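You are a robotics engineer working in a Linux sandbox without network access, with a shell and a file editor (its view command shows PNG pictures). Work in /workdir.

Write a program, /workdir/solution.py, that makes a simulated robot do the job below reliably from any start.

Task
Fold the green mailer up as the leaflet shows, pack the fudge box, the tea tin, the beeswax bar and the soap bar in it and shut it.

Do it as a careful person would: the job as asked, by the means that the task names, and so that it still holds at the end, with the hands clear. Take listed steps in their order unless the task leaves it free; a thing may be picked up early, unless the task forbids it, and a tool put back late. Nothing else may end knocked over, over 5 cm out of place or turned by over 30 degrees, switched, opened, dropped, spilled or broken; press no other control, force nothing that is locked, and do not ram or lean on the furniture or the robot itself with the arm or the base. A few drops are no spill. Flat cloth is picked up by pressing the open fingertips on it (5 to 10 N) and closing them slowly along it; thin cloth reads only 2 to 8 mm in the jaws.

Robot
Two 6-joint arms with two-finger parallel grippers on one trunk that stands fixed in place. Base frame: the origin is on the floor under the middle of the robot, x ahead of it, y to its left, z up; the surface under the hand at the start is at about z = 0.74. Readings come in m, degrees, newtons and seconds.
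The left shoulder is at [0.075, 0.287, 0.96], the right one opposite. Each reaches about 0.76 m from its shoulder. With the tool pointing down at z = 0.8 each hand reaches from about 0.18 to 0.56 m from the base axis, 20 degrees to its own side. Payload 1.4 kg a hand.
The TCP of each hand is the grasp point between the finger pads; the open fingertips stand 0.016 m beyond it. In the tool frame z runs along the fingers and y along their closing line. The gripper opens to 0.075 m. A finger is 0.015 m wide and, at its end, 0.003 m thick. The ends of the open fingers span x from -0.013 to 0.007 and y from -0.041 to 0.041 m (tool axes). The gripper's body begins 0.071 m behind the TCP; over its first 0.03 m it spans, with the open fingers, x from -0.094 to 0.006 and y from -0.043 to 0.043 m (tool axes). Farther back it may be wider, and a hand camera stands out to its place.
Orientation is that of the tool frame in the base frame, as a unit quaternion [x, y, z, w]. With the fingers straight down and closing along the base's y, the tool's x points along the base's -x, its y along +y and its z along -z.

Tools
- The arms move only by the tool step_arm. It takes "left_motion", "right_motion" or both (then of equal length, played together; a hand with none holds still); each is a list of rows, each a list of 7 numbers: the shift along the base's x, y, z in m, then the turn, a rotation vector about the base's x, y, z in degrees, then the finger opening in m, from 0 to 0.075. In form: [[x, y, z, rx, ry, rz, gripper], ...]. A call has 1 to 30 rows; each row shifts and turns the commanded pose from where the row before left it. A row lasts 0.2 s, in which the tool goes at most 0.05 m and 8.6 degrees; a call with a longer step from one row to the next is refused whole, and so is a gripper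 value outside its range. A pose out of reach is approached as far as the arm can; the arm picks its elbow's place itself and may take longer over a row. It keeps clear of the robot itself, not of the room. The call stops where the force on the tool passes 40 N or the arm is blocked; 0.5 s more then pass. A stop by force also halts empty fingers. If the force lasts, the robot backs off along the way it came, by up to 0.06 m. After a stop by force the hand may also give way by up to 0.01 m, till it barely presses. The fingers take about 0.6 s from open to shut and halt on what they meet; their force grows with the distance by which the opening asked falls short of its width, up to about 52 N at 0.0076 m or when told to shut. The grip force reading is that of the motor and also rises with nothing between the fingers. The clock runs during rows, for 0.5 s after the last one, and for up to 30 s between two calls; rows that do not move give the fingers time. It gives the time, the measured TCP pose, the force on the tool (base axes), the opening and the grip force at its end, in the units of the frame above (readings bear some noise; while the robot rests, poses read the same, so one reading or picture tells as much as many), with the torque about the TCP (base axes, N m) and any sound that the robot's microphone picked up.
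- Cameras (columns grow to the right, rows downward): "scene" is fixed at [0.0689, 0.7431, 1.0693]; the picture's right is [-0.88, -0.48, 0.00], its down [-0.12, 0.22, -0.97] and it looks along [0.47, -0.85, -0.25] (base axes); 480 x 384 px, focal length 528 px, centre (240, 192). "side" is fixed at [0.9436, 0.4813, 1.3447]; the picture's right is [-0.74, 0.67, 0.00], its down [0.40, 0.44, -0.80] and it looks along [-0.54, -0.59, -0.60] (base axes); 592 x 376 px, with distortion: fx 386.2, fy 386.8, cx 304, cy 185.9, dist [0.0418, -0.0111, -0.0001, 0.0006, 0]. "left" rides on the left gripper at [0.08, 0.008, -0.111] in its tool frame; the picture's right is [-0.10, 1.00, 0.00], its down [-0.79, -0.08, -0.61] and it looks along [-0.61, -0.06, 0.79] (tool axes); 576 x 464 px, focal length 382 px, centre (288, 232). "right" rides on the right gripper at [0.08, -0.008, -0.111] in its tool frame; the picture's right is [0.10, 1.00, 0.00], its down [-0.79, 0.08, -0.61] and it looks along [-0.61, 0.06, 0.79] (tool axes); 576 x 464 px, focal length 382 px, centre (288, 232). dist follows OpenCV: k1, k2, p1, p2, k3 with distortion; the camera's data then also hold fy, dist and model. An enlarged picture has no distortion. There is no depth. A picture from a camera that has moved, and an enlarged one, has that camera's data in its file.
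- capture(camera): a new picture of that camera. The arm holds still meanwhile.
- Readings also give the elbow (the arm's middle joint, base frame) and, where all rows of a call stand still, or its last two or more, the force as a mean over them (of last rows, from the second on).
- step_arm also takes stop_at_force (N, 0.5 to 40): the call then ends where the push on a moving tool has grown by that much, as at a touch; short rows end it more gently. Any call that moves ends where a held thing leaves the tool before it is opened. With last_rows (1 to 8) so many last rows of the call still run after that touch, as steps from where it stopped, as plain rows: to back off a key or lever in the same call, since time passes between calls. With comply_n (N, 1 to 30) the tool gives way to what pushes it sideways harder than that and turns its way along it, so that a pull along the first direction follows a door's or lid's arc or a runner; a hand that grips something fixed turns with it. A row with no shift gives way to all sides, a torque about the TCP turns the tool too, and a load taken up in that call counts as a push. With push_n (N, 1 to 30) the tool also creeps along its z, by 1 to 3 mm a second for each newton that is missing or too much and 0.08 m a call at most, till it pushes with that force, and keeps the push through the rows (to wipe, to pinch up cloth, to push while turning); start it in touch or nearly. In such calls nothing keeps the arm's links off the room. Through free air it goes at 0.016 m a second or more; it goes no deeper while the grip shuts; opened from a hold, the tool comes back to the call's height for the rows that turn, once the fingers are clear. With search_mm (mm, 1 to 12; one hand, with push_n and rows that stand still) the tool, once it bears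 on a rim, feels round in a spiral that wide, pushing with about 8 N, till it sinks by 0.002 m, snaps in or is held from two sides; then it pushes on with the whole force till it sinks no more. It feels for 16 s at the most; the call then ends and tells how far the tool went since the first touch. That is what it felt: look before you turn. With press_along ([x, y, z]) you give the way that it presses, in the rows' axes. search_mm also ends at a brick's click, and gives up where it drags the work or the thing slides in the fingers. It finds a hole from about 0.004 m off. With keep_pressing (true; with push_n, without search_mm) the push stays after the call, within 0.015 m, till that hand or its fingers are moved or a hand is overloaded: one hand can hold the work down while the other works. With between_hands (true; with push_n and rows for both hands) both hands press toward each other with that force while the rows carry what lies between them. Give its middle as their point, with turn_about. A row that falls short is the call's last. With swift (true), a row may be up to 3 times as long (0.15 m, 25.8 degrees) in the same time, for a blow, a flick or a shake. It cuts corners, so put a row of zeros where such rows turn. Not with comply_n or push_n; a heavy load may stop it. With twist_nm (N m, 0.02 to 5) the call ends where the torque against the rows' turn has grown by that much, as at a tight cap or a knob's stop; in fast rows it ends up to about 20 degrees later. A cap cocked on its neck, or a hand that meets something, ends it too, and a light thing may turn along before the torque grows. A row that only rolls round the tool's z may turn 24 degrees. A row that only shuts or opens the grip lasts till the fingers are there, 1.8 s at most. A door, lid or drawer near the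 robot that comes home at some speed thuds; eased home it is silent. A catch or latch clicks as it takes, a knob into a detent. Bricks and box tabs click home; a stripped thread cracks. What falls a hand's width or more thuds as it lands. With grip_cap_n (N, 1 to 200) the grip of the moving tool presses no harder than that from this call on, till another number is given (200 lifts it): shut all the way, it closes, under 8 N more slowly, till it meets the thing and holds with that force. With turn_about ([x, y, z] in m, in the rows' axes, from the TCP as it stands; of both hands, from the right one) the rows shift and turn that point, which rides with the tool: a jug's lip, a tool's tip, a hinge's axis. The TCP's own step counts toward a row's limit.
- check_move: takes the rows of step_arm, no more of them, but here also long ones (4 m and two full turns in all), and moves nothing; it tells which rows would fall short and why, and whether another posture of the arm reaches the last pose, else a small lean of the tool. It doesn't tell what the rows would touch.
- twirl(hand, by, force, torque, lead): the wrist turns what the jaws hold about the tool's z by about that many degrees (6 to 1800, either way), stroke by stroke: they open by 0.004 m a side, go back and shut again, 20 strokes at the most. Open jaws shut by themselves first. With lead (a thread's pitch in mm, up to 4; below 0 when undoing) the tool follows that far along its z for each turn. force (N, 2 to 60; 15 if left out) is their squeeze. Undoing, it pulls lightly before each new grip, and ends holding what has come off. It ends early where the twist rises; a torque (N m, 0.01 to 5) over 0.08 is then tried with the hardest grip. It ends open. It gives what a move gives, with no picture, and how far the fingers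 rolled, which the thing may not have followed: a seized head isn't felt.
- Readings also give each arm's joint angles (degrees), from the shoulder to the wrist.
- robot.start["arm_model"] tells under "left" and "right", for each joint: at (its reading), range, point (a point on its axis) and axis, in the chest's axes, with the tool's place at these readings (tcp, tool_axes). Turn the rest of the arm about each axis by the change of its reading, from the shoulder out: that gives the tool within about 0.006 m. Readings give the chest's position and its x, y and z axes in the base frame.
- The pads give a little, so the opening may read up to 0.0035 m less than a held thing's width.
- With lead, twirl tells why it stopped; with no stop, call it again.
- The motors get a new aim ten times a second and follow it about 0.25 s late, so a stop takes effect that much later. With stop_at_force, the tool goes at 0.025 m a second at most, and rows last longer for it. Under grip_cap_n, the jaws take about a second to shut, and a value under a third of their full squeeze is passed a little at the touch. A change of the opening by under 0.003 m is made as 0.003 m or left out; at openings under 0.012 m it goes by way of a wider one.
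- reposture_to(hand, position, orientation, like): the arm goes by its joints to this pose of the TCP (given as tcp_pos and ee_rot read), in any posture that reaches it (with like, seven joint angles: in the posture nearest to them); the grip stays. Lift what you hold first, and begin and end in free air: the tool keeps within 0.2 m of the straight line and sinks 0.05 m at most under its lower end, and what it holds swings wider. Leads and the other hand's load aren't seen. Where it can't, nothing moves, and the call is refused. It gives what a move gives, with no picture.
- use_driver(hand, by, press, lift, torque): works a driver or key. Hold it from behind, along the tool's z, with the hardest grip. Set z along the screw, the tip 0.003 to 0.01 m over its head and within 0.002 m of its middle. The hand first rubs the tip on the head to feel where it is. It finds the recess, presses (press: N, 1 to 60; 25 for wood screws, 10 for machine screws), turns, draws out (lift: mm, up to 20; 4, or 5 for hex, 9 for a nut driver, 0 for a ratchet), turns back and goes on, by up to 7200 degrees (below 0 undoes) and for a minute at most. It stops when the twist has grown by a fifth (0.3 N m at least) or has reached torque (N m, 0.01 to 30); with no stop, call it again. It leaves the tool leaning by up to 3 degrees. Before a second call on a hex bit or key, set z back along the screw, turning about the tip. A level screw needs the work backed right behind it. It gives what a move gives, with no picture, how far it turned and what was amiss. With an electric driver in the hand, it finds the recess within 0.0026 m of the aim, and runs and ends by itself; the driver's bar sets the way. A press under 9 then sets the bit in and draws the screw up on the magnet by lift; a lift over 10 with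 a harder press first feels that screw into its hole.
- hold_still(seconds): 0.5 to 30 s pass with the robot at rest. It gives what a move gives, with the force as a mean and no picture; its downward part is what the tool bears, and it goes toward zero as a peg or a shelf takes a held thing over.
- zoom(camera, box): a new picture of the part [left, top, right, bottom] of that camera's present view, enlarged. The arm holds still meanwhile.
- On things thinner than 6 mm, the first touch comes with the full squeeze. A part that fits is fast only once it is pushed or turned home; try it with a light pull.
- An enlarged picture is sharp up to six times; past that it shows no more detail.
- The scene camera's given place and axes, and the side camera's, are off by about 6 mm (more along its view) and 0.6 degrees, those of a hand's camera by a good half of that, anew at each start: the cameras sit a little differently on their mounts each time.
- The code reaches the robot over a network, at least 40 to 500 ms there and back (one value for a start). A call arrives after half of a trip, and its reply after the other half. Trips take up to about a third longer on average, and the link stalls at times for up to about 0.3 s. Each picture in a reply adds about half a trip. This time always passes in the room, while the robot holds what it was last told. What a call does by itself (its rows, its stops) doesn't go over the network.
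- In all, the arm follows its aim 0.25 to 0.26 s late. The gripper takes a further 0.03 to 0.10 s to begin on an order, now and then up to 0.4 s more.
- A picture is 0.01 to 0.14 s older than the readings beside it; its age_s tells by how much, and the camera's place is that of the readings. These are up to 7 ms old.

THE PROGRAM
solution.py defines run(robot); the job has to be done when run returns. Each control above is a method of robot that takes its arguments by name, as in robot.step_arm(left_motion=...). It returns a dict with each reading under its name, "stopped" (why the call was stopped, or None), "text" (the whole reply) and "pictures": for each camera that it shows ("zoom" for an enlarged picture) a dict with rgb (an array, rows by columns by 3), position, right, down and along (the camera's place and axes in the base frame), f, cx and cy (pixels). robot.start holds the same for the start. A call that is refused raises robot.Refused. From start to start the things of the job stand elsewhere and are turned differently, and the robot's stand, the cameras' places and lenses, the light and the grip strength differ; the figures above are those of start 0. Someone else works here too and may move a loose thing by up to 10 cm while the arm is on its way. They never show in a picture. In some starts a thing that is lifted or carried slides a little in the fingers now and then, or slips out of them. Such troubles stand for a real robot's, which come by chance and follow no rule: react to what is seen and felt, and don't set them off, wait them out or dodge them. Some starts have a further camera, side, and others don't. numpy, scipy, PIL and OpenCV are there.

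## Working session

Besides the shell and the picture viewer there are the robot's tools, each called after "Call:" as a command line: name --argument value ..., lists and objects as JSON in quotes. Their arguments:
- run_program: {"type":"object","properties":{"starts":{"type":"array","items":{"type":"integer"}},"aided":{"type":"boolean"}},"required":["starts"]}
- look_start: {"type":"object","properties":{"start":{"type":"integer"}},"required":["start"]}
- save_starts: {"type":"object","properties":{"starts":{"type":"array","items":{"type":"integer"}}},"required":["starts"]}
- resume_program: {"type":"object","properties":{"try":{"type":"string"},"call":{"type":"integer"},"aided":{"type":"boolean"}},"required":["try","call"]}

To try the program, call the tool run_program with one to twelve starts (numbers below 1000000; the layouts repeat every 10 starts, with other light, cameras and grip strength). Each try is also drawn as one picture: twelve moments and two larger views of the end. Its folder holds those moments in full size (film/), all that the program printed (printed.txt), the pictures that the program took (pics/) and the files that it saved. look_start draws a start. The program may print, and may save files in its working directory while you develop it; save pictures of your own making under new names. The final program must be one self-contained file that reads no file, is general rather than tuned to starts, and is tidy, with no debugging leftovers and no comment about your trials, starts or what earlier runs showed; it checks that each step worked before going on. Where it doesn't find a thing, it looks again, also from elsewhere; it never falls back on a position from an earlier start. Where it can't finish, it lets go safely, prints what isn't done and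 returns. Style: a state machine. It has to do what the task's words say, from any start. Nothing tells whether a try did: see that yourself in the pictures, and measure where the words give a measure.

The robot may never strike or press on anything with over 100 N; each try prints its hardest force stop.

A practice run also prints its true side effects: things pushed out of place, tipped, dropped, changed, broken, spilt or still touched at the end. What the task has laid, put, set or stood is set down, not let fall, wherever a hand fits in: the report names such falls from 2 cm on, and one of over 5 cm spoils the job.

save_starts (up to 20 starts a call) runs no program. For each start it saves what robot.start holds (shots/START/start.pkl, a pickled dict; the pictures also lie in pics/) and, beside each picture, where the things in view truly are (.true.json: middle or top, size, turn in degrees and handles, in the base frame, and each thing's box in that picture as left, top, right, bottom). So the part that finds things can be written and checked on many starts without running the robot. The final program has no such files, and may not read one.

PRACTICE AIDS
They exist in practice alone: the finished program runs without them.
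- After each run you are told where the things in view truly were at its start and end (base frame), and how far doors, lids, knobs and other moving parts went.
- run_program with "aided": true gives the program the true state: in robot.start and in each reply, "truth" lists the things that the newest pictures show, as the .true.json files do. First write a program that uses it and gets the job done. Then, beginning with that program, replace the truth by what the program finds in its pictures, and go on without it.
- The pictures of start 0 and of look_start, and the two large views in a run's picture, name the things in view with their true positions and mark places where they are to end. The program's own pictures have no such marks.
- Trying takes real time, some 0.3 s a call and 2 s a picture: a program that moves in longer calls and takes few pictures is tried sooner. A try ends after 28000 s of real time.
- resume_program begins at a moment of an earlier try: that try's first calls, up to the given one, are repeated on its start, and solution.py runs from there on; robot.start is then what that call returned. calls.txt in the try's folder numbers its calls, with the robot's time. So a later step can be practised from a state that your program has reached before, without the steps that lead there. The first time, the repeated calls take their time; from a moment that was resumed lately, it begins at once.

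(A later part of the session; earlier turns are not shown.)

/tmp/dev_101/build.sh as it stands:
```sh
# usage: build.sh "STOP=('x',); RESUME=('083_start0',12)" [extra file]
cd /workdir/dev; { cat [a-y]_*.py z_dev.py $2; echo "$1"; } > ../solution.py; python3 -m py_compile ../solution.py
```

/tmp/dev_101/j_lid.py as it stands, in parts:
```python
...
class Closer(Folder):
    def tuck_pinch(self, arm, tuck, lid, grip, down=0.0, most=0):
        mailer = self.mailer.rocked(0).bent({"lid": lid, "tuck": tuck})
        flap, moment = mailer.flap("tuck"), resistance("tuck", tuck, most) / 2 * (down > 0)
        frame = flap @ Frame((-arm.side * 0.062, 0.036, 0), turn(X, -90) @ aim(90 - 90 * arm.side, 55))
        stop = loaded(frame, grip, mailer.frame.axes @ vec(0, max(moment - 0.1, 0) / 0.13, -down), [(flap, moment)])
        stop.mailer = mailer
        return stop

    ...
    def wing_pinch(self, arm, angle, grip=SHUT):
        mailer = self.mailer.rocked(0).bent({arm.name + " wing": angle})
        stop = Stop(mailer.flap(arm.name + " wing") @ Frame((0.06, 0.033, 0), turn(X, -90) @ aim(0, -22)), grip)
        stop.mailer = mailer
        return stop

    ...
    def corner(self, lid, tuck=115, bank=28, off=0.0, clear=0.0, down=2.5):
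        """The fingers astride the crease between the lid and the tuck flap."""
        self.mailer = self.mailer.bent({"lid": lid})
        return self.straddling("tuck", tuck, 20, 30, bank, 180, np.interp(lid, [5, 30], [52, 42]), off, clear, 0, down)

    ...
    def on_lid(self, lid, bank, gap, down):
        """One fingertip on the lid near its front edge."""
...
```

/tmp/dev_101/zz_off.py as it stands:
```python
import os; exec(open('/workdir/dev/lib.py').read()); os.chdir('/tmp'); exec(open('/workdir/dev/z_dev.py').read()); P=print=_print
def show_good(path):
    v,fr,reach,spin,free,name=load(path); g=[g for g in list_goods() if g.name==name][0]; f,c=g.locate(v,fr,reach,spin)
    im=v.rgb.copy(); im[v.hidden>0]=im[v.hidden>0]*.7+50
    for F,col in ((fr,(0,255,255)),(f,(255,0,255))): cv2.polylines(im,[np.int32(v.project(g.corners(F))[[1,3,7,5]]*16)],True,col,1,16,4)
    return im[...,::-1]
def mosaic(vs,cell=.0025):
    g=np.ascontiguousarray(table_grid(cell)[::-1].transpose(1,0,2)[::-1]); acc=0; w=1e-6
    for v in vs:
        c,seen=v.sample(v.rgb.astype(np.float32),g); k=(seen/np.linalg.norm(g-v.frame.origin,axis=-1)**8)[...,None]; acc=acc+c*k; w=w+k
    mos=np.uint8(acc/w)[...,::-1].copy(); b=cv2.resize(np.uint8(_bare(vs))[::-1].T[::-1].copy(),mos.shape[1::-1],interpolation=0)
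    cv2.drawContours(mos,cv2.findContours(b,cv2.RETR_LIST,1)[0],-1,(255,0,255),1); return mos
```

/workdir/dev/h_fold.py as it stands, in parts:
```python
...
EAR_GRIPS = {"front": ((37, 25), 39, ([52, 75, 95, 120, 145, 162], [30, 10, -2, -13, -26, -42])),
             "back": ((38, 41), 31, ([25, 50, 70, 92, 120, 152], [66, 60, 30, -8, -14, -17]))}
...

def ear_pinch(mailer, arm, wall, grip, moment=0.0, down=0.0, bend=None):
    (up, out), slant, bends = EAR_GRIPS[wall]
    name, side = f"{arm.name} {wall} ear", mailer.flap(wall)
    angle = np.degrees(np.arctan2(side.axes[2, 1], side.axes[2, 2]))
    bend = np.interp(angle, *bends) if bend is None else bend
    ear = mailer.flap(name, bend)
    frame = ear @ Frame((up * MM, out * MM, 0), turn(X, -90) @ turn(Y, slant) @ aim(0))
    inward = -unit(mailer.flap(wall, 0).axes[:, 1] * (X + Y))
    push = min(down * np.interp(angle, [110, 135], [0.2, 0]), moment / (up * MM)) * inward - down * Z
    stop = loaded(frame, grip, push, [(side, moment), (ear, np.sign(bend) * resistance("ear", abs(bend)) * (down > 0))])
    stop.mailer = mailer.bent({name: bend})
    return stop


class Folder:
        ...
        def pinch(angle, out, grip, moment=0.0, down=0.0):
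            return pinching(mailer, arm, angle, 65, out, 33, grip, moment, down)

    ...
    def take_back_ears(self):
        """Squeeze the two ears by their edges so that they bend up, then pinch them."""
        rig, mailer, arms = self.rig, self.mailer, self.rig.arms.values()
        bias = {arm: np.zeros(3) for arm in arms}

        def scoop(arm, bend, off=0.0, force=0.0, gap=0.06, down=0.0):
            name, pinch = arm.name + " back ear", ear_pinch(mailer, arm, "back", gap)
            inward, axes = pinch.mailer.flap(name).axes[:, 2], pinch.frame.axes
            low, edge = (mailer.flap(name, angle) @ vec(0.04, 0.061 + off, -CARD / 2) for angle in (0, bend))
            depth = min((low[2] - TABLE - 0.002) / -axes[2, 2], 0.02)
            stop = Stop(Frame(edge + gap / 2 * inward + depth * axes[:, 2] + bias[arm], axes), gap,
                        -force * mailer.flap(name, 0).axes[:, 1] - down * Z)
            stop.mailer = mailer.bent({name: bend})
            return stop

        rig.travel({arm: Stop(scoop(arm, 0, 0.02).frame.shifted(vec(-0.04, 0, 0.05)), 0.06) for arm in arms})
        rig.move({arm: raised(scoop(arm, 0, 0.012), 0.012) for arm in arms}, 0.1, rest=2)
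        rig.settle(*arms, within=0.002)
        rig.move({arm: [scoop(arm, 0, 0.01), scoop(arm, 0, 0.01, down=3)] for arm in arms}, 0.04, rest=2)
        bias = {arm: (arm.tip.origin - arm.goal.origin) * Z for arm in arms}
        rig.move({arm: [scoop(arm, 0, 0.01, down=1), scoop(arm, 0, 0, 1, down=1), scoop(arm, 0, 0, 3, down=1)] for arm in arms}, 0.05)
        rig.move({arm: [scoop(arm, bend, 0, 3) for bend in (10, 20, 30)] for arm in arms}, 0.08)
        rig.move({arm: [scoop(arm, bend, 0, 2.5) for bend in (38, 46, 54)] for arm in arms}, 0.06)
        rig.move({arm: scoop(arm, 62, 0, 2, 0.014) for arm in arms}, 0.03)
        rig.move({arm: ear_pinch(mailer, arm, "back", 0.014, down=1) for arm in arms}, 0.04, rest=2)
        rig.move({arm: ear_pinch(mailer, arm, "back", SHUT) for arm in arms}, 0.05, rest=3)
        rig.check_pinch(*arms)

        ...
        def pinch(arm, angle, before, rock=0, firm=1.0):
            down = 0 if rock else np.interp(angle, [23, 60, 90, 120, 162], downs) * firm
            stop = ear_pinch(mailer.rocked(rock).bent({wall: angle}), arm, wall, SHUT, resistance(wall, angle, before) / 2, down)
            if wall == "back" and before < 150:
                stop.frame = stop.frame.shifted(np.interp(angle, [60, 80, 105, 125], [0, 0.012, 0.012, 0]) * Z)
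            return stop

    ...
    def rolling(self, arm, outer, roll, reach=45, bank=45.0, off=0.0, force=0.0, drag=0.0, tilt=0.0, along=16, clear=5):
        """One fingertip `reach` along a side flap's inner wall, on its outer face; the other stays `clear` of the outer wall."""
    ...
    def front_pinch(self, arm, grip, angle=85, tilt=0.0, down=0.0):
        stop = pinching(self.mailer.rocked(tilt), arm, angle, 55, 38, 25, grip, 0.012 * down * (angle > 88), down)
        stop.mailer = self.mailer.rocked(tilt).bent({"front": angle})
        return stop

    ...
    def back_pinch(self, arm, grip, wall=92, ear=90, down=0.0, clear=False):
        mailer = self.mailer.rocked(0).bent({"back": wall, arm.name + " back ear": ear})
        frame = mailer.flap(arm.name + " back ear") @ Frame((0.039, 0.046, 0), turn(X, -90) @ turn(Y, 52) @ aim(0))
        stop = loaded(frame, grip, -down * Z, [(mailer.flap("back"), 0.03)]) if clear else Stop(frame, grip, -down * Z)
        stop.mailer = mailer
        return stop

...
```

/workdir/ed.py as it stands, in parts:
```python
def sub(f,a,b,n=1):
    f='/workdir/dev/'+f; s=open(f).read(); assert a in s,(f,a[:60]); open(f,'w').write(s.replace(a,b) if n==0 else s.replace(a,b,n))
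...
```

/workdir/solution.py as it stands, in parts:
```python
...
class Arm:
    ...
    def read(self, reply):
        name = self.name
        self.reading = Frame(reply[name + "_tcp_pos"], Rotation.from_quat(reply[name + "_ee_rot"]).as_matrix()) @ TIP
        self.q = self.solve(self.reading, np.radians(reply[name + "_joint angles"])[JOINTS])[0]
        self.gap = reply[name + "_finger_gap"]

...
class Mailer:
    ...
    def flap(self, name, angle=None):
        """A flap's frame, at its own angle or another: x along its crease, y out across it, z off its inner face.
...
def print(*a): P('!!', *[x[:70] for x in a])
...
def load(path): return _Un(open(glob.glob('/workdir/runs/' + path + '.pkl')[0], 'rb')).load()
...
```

View /tmp/m.png

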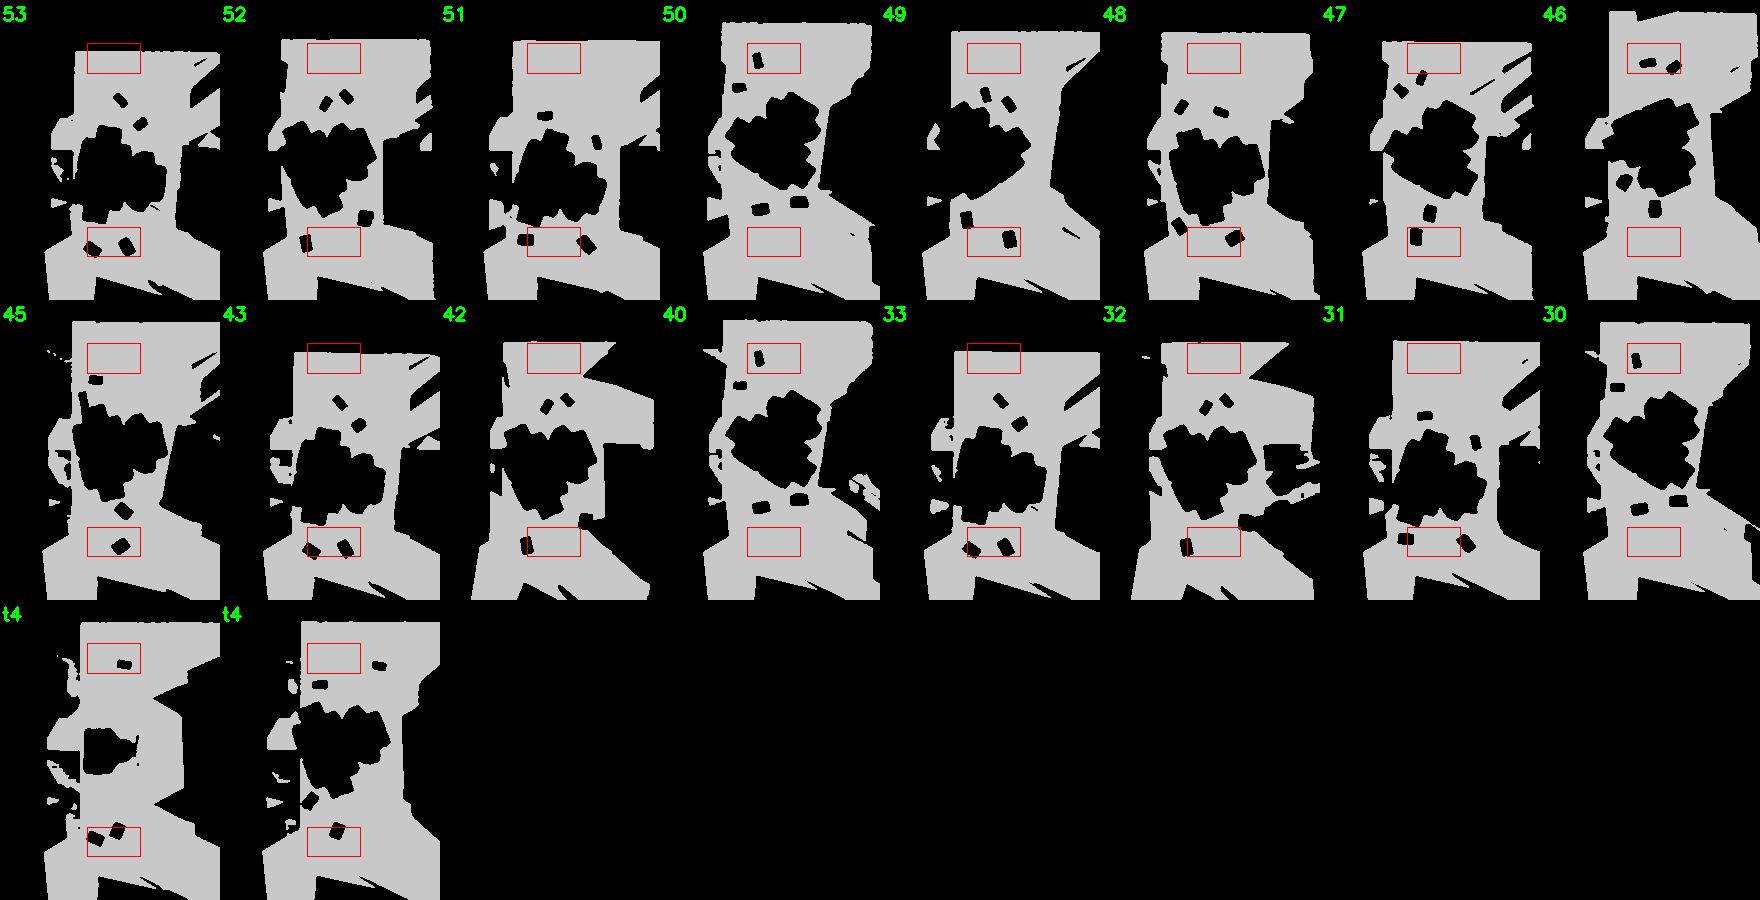

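```bash
cd /workdir; cat > /tmp/ed4.py <<'E'
from ed import *
import re
f='h_fold.py'
sub(f,'''def ear_pinch(mailer, arm, wall, grip, moment=0.0, down=0.0, bend=None):
    (up, out), slant, bends = EAR_GRIPS[wall]
    name, side = f"{arm.name} {wall} ear", mailer.flap(wall)
    angle = np.degrees(np.arctan2(side.axes[2, 1], side.axes[2, 2]))
    bend = np.interp(angle, *bends) if bend is None else bend
''','''def slope(flap):
    return np.degrees(np.arctan2(flap.axes[2, 1], flap.axes[2, 2]))


def ear_pinch(mailer, arm, wall, grip, moment=0.0, down=0.0, bend=None):
    """A pinch on an ear that turns its wall with `moment` and presses the wall's crease down."""
    (up, out), slant, bends = EAR_GRIPS[wall]
    name, side = f"{arm.name} {wall} ear", mailer.flap(wall)
    angle = slope(side)
    bend = np.interp(angle, *bends) if bend is None else bend
''')
sub(f,'inward, axes = pinch.mailer.flap(name).axes[:, 2], pinch.frame.axes','inward, axes = mailer.flap(name, last_bend).axes[:, 2], pinch.frame.axes')
sub(f,'''        bias = {arm: np.zeros(3) for arm in arms}

        def scoop''','''        bias, last_bend = {arm: np.zeros(3) for arm in arms}, np.interp(slope(mailer.flap("back")), *EAR_GRIPS["back"][2])

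        def scoop''')
for f in ('h_fold.py','j_lid.py'):
    p='/workdir/dev/'+f; s=open(p).read()
    s=re.sub(r'( +)stop = ((?:.*\n)(?: {20,}.*\n)?)\1stop\.mailer = .*\n\1return stop\n',lambda m:m[1]+'return '+m[2].replace('\n'+' '*24,'\n'+' '*24),s)
    open(p,'w').write(s)
E
python3 /tmp/ed4.py; grep -n "stop.mailer\|\.mailer = mailer$" dev/[a-y]_*.py; cd dev; sh build.sh "STOP=(); RESUME=None; TRIES=3"; python3 -m pyflakes ../solution.py 2>&1 | head; cd ..; cat > /tmp/q.py <<'E'
exec(open('/workdir/dev/zz_off.py').read())
job,TT=load('100_start53/c_334'); f=job.folder
for a in job.rig.arms.values():
    print([type(s).__name__ for s in (ear_pinch(f.mailer,a,'back',0),f.rolling(a,90,50),f.front_pinch(a,0),f.back_pinch(a,0),f.tuck_pinch(a,0,0,0),f.wing_pinch(a,0),f.on_lid(80,80,0,0),f.corner(10))])
E
python3 /tmp/q.py; sed -n '/def scoop/,/rig.travel/p' dev/h_fold.py; cp -r dev /tmp/dev_103
```

```text
dev/l_job.py:76:        self.folder.mailer = mailer
python3.13: No module named pyflakes
['Stop', 'Stop', 'Stop', 'Stop', 'Stop', 'Stop', 'Stop', 'Stop']
['Stop', 'Stop', 'Stop', 'Stop', 'Stop', 'Stop', 'Stop', 'Stop']
        def scoop(arm, bend, off=0.0, force=0.0, gap=0.06, down=0.0):
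            name, pinch = arm.name + " back ear", ear_pinch(mailer, arm, "back", gap)
            inward, axes = mailer.flap(name, last_bend).axes[:, 2], pinch.frame.axes
            low, edge = (mailer.flap(name, angle) @ vec(0.04, 0.061 + off, -CARD / 2) for angle in (0, bend))
            depth = min((low[2] - TABLE - 0.002) / -axes[2, 2], 0.02)
            return Stop(Frame(edge + gap / 2 * inward + depth * axes[:, 2] + bias[arm], axes), gap,
                        -force * mailer.flap(name, 0).axes[:, 1] - down * Z)

        rig.travel({arm: Stop(scoop(arm, 0, 0.02).frame.shifted(vec(-0.04, 0, 0.05)), 0.06) for arm in arms})
```

```bash
cd /workdir; ls; wc -l dev/*.py solution.py; tail -30 solution.py
```

```text
__pycache__
dev
dry
ed.py
lb
lg
lg2
log
lv
lw
mont.py
pics
runs
shots
solution.py
start0
   101 dev/a_math.py
   195 dev/b_arm.py
   168 dev/c_mailer.py
   261 dev/d_vision.py
   212 dev/e_rig.py
   118 dev/f_calib.py
    98 dev/g_place.py
   498 dev/h_fold.py
   144 dev/i_goods.py
   134 dev/j_lid.py
   259 dev/k_pack.py
   233 dev/l_job.py
     3 dev/lib.py
   136 dev/z_dev.py
    84 dev/zz_check.py
    32 dev/zz_dry.py
    12 dev/zz_off.py
    52 dev/zz_reach.py
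     4 dev/zzz_wrap.py
  2558 solution.py
  5302 total
def _(old, s, name, view, *a):
    f0 = view.frame; ok = old(s, name, view, *a); s.__dict__.setdefault('note', []).append(name[0] + (f'{np.linalg.norm((view.frame@Frame((0,0,.2))).minus(f0@Frame((0,0,.2)))[:3])*1000:.0f}' if ok else '-')); return ok
@wrapped(Survey, 'tour')
def _(old, s, poses): old(s, poses); P(' tour', *s.note); s.note = []
@wrapped(Job, 'look_at_blank')
def _(old, j, *a):
    v = old(j, *a); f = j.folder.mailer.frame; T(SPY[0], f'blank {np.round(f.origin[:2]*1000).astype(int)} {f.yaw:.0f}'); return v
@wrapped(Job, 'step')
def _(old, j):
    spy = j.rig.robot
    if getattr(j, 'lastn', -1) != spy.n or True: dump((j, spy.T), f'c_{spy.n}')
    if j.state in STOP or j.state in DOUBTS and j.visits[j.state] > (TRIES if j.state not in PATIENCE else PATIENCE[j.state] * 3 // 4): P("STOPPED at", j.state); j.state = "done"; return
    if getattr(j, 'lastn', -1) != spy.n: P(f"== {j.state} @{spy.n}")
    j.lastn = spy.n; st = j.state; old(j)
    if j.state != st: j.lastn = -1
    if j.state == 'done' and spy.T: 
        m = spy.T['green mailer']; M = Frame(m['centre'], turn(Z, m['yaw'])); P('END', *[f"{n[:4]} {np.round((M.inverse()@t['centre'])*1000).astype(int)} t{t['tilt']};" for n, t in spy.T.items() if 'mailer' not in n and 'centre' in t], {short(k): round(v) for k, v in true_mailer(spy)[1].items()})
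STOP = (); RESUME = None; TRIES = 3
def run(robot):
    try:
        if RESUME and robot.start['time_s'] > 1:
            job, TT = load(RESUME[0] + '/c_%d' % RESUME[1]); spy = job.rig.robot = Spy(robot, RESUME[1]); spy.T = TT | spy.T
            for g, h in zip(job.packer.goods, list_goods()): g.tint, g.slot, g.lean, g.slide = h.tint, h.slot, h.lean, h.slide; g.__dict__.setdefault('nudges', 0)
            job.rig.__dict__.setdefault('slips', 0); job.packer.__dict__.setdefault('hand', 1); job.folder.__dict__.setdefault('vain_looks', 0); job.folder.__dict__.setdefault('locked', {h+' outer' for h in getattr(job,'locked',())})
            job.visits[job.state] -= 1
            if 'patch' in globals(): patch(job)
        else: spy = Spy(robot); job = Job(spy)
        spy.job = job; job.run()
    except Exception: P('CRASH', " < ".join(l.strip().split(', line ')[-1] for l in traceback.format_exc().split("\n") if l.strip().startswith("File"))[-300:]); P(traceback.format_exc().split("\n")[-2][:200])
STOP=(); RESUME=None; TRIES=3
```

Call:
run_program --starts '[64,65,66,69]' --aided true

```text
start 64: the program ran to its end; ended at 1199 s after 621 calls; force stops 0; side effects: none; picture: runs/103_start64/film.png
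truly, at the start (base frame, m): green mailer middle [0.433, -0.01, 0.741], turned -111.0 degrees; fudge box middle [0.356, 0.246, 0.749], turned -53.0 degrees; green mailer inside top [0.436, -0.011, 0.743], turned -111.0 degrees; tea tin middle [0.486, 0.392, 0.749], turned 112.0 degrees; beeswax bar middle [0.4, -0.333, 0.748], turned -3.0 degrees; soap bar middle [0.68, -0.422, 0.749], turned 9.0 degrees; green mailer front wall middle [0.342, 0.026, 0.741], turned to 0.0 degrees (shut 90.0, open 0.0); green mailer left front ear middle [0.392, 0.151, 0.741], turned to -0.0 degrees (shut 90.0, open 0.0); green mailer right front ear middle [0.293, -0.1, 0.741], turned to -0.0 degrees (shut 90.0, open 0.0); green mailer left outer wall middle [0.484, 0.121, 0.741], turned to 0.0 degrees (shut 90.0, open 0.0); green mailer left wall top middle [0.496, 0.153, 0.741], turned to 0.0 degrees (shut 90.0, open 0.0); green mailer left inner wall middle [0.509, 0.185, 0.741], turned to 0.0 degrees (shut 90.0, open 0.0); green mailer right outer wall middle [0.382, -0.14, 0.741], turned to 0.0 degrees (shut 90.0, open 0.0); green mailer right wall top middle [0.369, -0.173, 0.741], turned to 0.0 degrees (shut 90.0, open 0.0); green mailer back wall middle [0.524, -0.045, 0.741], turned to -0.0 degrees (shut 90.0, open 0.0); green mailer left back ear middle [0.572, 0.081, 0.741], turned to 0.0 degrees (shut 90.0, open 0.0)
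truly, at the end (base frame, m): green mailer middle [0.383, -0.01, 0.741], turned -91.0 degrees; fudge box middle [0.372, 0.048, 0.752], turned -2.0 degrees; green mailer inside top [0.387, -0.01, 0.743], turned -91.0 degrees; tea tin middle [0.367, -0.013, 0.752], turned 180.0 degrees; beeswax bar middle [0.428, -0.017, 0.751], turned 88.0 degrees; soap bar middle [0.383, -0.077, 0.752], turned -4.0 degrees; green mailer right wall top middle [0.381, -0.115, 0.805], turned to 88.4 degrees (shut 90.0, open 0.0); green mailer left wall top middle [0.384, 0.095, 0.805], turned to 89.5 degrees (shut 90.0, open 0.0); green mailer right front ear middle [0.344, -0.115, 0.772], turned to 89.6 degrees (shut 90.0, open 0.0); green mailer right outer wall middle [0.381, -0.119, 0.773], turned to 89.6 degrees (shut 90.0, open 0.0); green mailer right lid wing middle [0.381, -0.108, 0.779], turned to 89.1 degrees (shut 90.0, open 0.0); green mailer right inner wall middle [0.381, -0.112, 0.774], turned to 90.9 degrees (shut 90.0, open 0.0); green mailer left front ear middle [0.348, 0.096, 0.772], turned to 89.6 degrees (shut 90.0, open 0.0); green mailer left outer wall middle [0.384, 0.098, 0.773], turned to 89.6 degrees (shut 90.0, open 0.0); green mailer left lid wing middle [0.384, 0.087, 0.779], turned to 89.1 degrees (shut 90.0, open 0.0); green mailer left inner wall middle [0.384, 0.091, 0.774], turned to 89.8 degrees (shut 90.0, open 0.0)
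truly, parts that move: green mailer front wall turns from 90 (shut) to 0 (open) degrees: 0 at the start, -0.1 to 134.3 on the way, 89.4 at the end; green mailer left front ear turns from 90 (shut) to 0 (open) degrees: -0 at the start, -36.3 to 153.5 on the way, 89.6 at the end; green mailer right front ear turns from 90 (shut) to 0 (open) degrees: -0 at the start, -35.1 to 152.4 on the way, 89.6 at the end; green mailer left outer wall turns from 90 (shut) to 0 (open) degrees: 0 at the start, 0 to 90.4 on the way, 89.6 at the end; green mailer left wall top turns from 90 (shut) to 0 (open) degrees: 0 at the start, 0 to 98 on the way, 89.5 at the end; green mailer left inner wall turns from 90 (shut) to 0 (open) degrees: 0 at the start, 0 to 104.8 on the way, 89.8 at the end; green mailer right outer wall turns from 90 (shut) to 0 (open) degrees: 0 at the start, 0 to 90.4 on the way, 89.6 at the end; green mailer right wall top turns from 90 (shut) to 0 (open) degrees: 0 at the start, 0 to 97.4 on the way, 88.4 at the end

start 65: the program ran to its end; ended at 999 s after 578 calls; force stops 0; side effects: none; picture: runs/103_start65/film.png
truly, at the start (base frame, m): green mailer middle [0.413, 0.002, 0.741], turned -103.0 degrees; fudge box middle [0.512, 0.292, 0.749], turned -139.0 degrees; green mailer inside top [0.417, 0.001, 0.743], turned -103.0 degrees; tea tin middle [0.496, 0.466, 0.749], turned -34.0 degrees; beeswax bar middle [0.314, -0.265, 0.748], turned 77.0 degrees; soap bar middle [0.372, -0.357, 0.749], turned 9.0 degrees; green mailer right wall top middle [0.374, -0.168, 0.741], turned to 0.0 degrees (shut 90.0, open 0.0); green mailer right outer wall middle [0.382, -0.134, 0.741], turned to 0.0 degrees (shut 90.0, open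 0.0); green mailer right inner wall middle [0.366, -0.202, 0.741], turned to 0.0 degrees (shut 90.0, open 0.0); green mailer right front ear middle [0.288, -0.108, 0.741], turned to -0.0 degrees (shut 90.0, open 0.0); green mailer right back ear middle [0.477, -0.151, 0.741], turned to 0.0 degrees (shut 90.0, open 0.0); green mailer left front ear middle [0.348, 0.155, 0.741], turned to -0.0 degrees (shut 90.0, open 0.0); green mailer front wall middle [0.317, 0.024, 0.741], turned to 0.0 degrees (shut 90.0, open 0.0); green mailer back wall middle [0.508, -0.019, 0.741], turned to -0.0 degrees (shut 90.0, open 0.0); green mailer right lid wing middle [0.577, -0.159, 0.741], turned to 0.0 degrees (shut 90.0, open 0.0); green mailer left outer wall middle [0.444, 0.139, 0.741], turned to 0.0 degrees (shut 90.0, open 0.0)
truly, at the end (base frame, m): green mailer middle [0.371, -0.002, 0.741], turned -92.0 degrees; fudge box middle [0.36, 0.056, 0.752], turned 178.0 degrees; green mailer inside top [0.375, -0.002, 0.743], turned -92.0 degrees; tea tin middle [0.355, -0.007, 0.752], turned -2.0 degrees; beeswax bar middle [0.412, -0.01, 0.751], turned 91.0 degrees; soap bar middle [0.36, -0.062, 0.76], turned 2.0 degrees; green mailer left wall top middle [0.373, 0.103, 0.805], turned to 88.7 degrees (shut 90.0, open 0.0); green mailer right wall top middle [0.368, -0.107, 0.805], turned to 87.9 degrees (shut 90.0, open 0.0); green mailer left front ear middle [0.336, 0.104, 0.772], turned to 89.6 degrees (shut 90.0, open 0.0); green mailer left outer wall middle [0.373, 0.107, 0.773], turned to 89.6 degrees (shut 90.0, open 0.0); green mailer left lid wing middle [0.373, 0.095, 0.779], turned to 89.1 degrees (shut 90.0, open 0.0); green mailer left inner wall middle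 [0.373, 0.099, 0.774], turned to 90.6 degrees (shut 90.0, open 0.0); green mailer right outer wall middle [0.368, -0.11, 0.773], turned to 89.6 degrees (shut 90.0, open 0.0); green mailer right front ear middle [0.331, -0.106, 0.772], turned to 89.6 degrees (shut 90.0, open 0.0); green mailer right lid wing middle [0.368, -0.099, 0.779], turned to 89.1 degrees (shut 90.0, open 0.0); green mailer right inner wall middle [0.368, -0.103, 0.774], turned to 91.4 degrees (shut 90.0, open 0.0)
truly, parts that move: green mailer right wall top turns from 90 (shut) to 0 (open) degrees: 0 at the start, -0.1 to 90.3 on the way, 87.9 at the end; green mailer right outer wall turns from 90 (shut) to 0 (open) degrees: 0 at the start, 0 to 90.5 on the way, 89.6 at the end; green mailer right inner wall turns from 90 (shut) to 0 (open) degrees: 0 at the start, 0 to 124 on the way, 91.4 at the end; green mailer right front ear turns from 90 (shut) to 0 (open) degrees: -0 at the start, -36.4 to 152 on the way, 89.6 at the end; green mailer right back ear turns from 90 (shut) to 0 (open) degrees: 0 at the start, -16.8 to 147.7 on the way, 89.6 at the end; green mailer left front ear turns from 90 (shut) to 0 (open) degrees: -0 at the start, -36.3 to 156.4 on the way, 89.6 at the end; green mailer front wall turns from 90 (shut) to 0 (open) degrees: 0 at the start, -0.1 to 132.2 on the way, 89.2 at the end; green mailer back wall turns from 90 (shut) to 0 (open) degrees: -0 at the start, -0 to 92 on the way, 91 at the end

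start 66: the program ran to its end; ended at 1288 s after 806 calls; force stops 0; side effects: none; picture: runs/103_start66/film.png
truly, at the start (base frame, m): green mailer middle [0.464, -0.091, 0.741], turned -24.0 degrees; fudge box middle [0.485, 0.286, 0.749], turned 89.0 degrees; green mailer inside top [0.466, -0.087, 0.743], turned -24.0 degrees; tea tin middle [0.335, 0.156, 0.749], turned 124.0 degrees; beeswax bar middle [0.448, -0.435, 0.748], turned 170.0 degrees; soap bar middle [0.571, -0.41, 0.749], turned 138.0 degrees; green mailer left inner wall middle [0.273, -0.007, 0.741], turned to 0.0 degrees (shut 90.0, open 0.0); green mailer left wall top middle [0.304, -0.021, 0.741], turned to 0.0 degrees (shut 90.0, open 0.0); green mailer left back ear middle [0.38, 0.052, 0.741], turned to 0.0 degrees (shut 90.0, open 0.0); green mailer left outer wall middle [0.336, -0.035, 0.741], turned to 0.0 degrees (shut 90.0, open 0.0); green mailer left front ear middle [0.302, -0.125, 0.741], turned to -0.0 degrees (shut 90.0, open 0.0); green mailer front wall middle [0.425, -0.18, 0.741], turned to 0.0 degrees (shut 90.0, open 0.0); green mailer left lid wing middle [0.432, 0.137, 0.741], turned to 0.0 degrees (shut 90.0, open 0.0); green mailer back wall middle [0.504, -0.001, 0.741], turned to -0.0 degrees (shut 90.0, open 0.0); green mailer right front ear middle [0.549, -0.234, 0.741], turned to -0.0 degrees (shut 90.0, open 0.0); green mailer lid middle [0.542, 0.087, 0.741], turned to 0.0 degrees (shut 90.0, open 0.0)
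truly, at the end (base frame, m): green mailer middle [0.353, 0.036, 0.741], turned -113.0 degrees; fudge box middle [0.363, 0.098, 0.752], turned 157.0 degrees; green mailer inside top [0.357, 0.035, 0.743], turned -113.0 degrees; tea tin middle [0.335, 0.036, 0.752], turned 159.0 degrees; beeswax bar middle [0.39, 0.016, 0.751], turned -112.0 degrees; soap bar middle [0.323, -0.023, 0.752], turned 156.0 degrees; green mailer left lid wing middle [0.388, 0.128, 0.819], turned to 88.2 degrees (shut 90.0, open 0.0); green mailer left wall top middle [0.395, 0.133, 0.805], turned to 89.2 degrees (shut 90.0, open 0.0); green mailer tuck flap middle [0.286, 0.065, 0.878], turned to 18.2 degrees (shut 90.0, open 0.0); green mailer left front ear middle [0.361, 0.147, 0.772], turned to 89.6 degrees (shut 90.0, open 0.0); green mailer left outer wall middle [0.396, 0.136, 0.773], turned to 89.6 degrees (shut 90.0, open 0.0); green mailer left inner wall middle [0.393, 0.129, 0.774], turned to 90.2 degrees (shut 90.0, open 0.0); green mailer left back ear middle [0.427, 0.119, 0.771], turned to 89.6 degrees (shut 90.0, open 0.0); green mailer lid middle [0.362, 0.032, 0.838], turned to 57.6 degrees (shut 90.0, open 0.0); green mailer right lid wing middle [0.311, -0.052, 0.819], turned to 88.2 degrees (shut 90.0, open 0.0); green mailer right wall top middle [0.312, -0.06, 0.805], turned to 89.5 degrees (shut 90.0, open 0.0)
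truly, parts that move: green mailer left inner wall turns from 90 (shut) to 0 (open) degrees: 0 at the start, 0 to 108.8 on the way, 90.2 at the end; green mailer left wall top turns from 90 (shut) to 0 (open) degrees: 0 at the start, 0 to 98 on the way, 89.2 at the end; green mailer left back ear turns from 90 (shut) to 0 (open) degrees: 0 at the start, -16.9 to 142.8 on the way, 89.6 at the end; green mailer left outer wall turns from 90 (shut) to 0 (open) degrees: 0 at the start, 0 to 90.4 on the way, 89.6 at the end; green mailer left front ear turns from 90 (shut) to 0 (open) degrees: -0 at the start, -37.2 to 158 on the way, 89.6 at the end; green mailer front wall turns from 90 (shut) to 0 (open) degrees: 0 at the start, 0 to 128.2 on the way, 89.6 at the end; green mailer left lid wing turns from 90 (shut) to 0 (open) degrees: 0 at the start, -0.9 to 159.9 on the way, 88.2 at the end; green mailer back wall turns from 90 (shut) to 0 (open) degrees: -0 at the start, -0 to 91.2 on the way, 91.2 at the end

start 69: the program ran to its end; ended at 1234 s after 629 calls; force stops 0; side effects: none; picture: runs/103_start69/film.png
truly, at the start (base frame, m): green mailer middle [0.428, 0.058, 0.741], turned 146.0 degrees; fudge box middle [0.338, 0.342, 0.749], turned -99.0 degrees; green mailer inside top [0.426, 0.054, 0.743], turned 146.0 degrees; tea tin middle [0.544, 0.437, 0.749], turned 77.0 degrees; beeswax bar middle [0.429, -0.282, 0.748], turned -104.0 degrees; soap bar middle [0.54, -0.233, 0.749], turned 55.0 degrees; green mailer lid middle [0.32, -0.104, 0.741], turned to -0.0 degrees (shut 90.0, open 0.0); green mailer back wall middle [0.374, -0.024, 0.741], turned to -0.0 degrees (shut 90.0, open 0.0); green mailer tuck flap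 middle [0.268, -0.181, 0.741], turned to -0.0 degrees (shut 90.0, open 0.0); green mailer right lid wing middle [0.219, -0.038, 0.741], turned to 0.0 degrees (shut 90.0, open 0.0); green mailer left lid wing middle [0.419, -0.172, 0.741], turned to 0.0 degrees (shut 90.0, open 0.0); green mailer right back ear middle [0.262, 0.053, 0.741], turned to 0.0 degrees (shut 90.0, open 0.0); green mailer left back ear middle [0.486, -0.098, 0.741], turned to 0.0 degrees (shut 90.0, open 0.0); green mailer right wall top middle [0.283, 0.155, 0.741], turned to 0.0 degrees (shut 90.0, open 0.0); green mailer right outer wall middle [0.312, 0.136, 0.741], turned to 0.0 degrees (shut 90.0, open 0.0); green mailer right inner wall middle [0.255, 0.174, 0.741], turned to 0.0 degrees (shut 90.0, open 0.0)
truly, at the end (base frame, m): green mailer middle [0.373, 0.005, 0.741], turned -91.0 degrees; fudge box middle [0.37, 0.064, 0.761], turned 175.0 degrees; green mailer inside top [0.377, 0.005, 0.743], turned -91.0 degrees; tea tin middle [0.362, 0.0, 0.752], turned 0.0 degrees; beeswax bar middle [0.418, 0.004, 0.751], turned -90.0 degrees; soap bar middle [0.366, -0.057, 0.752], turned -1.0 degrees; green mailer tuck flap middle [0.425, 0.004, 0.953], turned to 49.8 degrees (shut 90.0, open 0.0); green mailer left lid wing middle [0.446, 0.124, 0.871], turned to 0.2 degrees (shut 90.0, open 0.0); green mailer right lid wing middle [0.442, -0.117, 0.871], turned to -1.2 degrees (shut 90.0, open 0.0); green mailer lid middle [0.443, 0.003, 0.869], turned to -1.2 degrees (shut 90.0, open 0.0); green mailer left wall top middle [0.375, 0.11, 0.805], turned to 88.6 degrees (shut 90.0, open 0.0); green mailer right wall top middle [0.371, -0.1, 0.805], turned to 87.0 degrees (shut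 90.0, open 0.0); green mailer left back ear middle [0.412, 0.109, 0.772], turned to 89.6 degrees (shut 90.0, open 0.0); green mailer right back ear middle [0.408, -0.101, 0.772], turned to 89.6 degrees (shut 90.0, open 0.0); green mailer left inner wall middle [0.375, 0.106, 0.774], turned to 90.8 degrees (shut 90.0, open 0.0); green mailer back wall middle [0.44, 0.003, 0.773], turned to 89.0 degrees (shut 90.0, open 0.0)
truly, parts that move: green mailer lid turns from 90 (shut) to 0 (open) degrees: -0 at the start, -5.4 to 0.6 on the way, -1.2 at the end; green mailer back wall turns from 90 (shut) to 0 (open) degrees: -0 at the start, -0 to 92 on the way, 89 at the end; green mailer tuck flap turns from 90 (shut) to 0 (open) degrees: -0 at the start, -0.1 to 94.6 on the way, 49.8 at the end; green mailer right lid wing turns from 90 (shut) to 0 (open) degrees: 0 at the start, -4.7 to 0.1 on the way, -1.2 at the end; green mailer left lid wing turns from 90 (shut) to 0 (open) degrees: 0 at the start, 0 to 0.2 on the way, 0.2 at the end; green mailer right back ear turns from 90 (shut) to 0 (open) degrees: 0 at the start, -16.4 to 145.3 on the way, 89.6 at the end; green mailer left back ear turns from 90 (shut) to 0 (open) degrees: 0 at the start, -16.6 to 147.5 on the way, 89.6 at the end; green mailer right wall top turns from 90 (shut) to 0 (open) degrees: 0 at the start, 0 to 89.7 on the way, 87 at the end
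```

```bash
cd /workdir; for s in 64 65 66 69; do echo "#### $s"; grep '!!\|JUMP\|END\|==\|STOPPED\|CRASH\|not done\|Not done' runs/103_start$s/printed.txt | uniq | cut -c1-220 | tr '\n' '|' ; echo; done
```

```text
#### 64

#### 65

#### 66

#### 69
```

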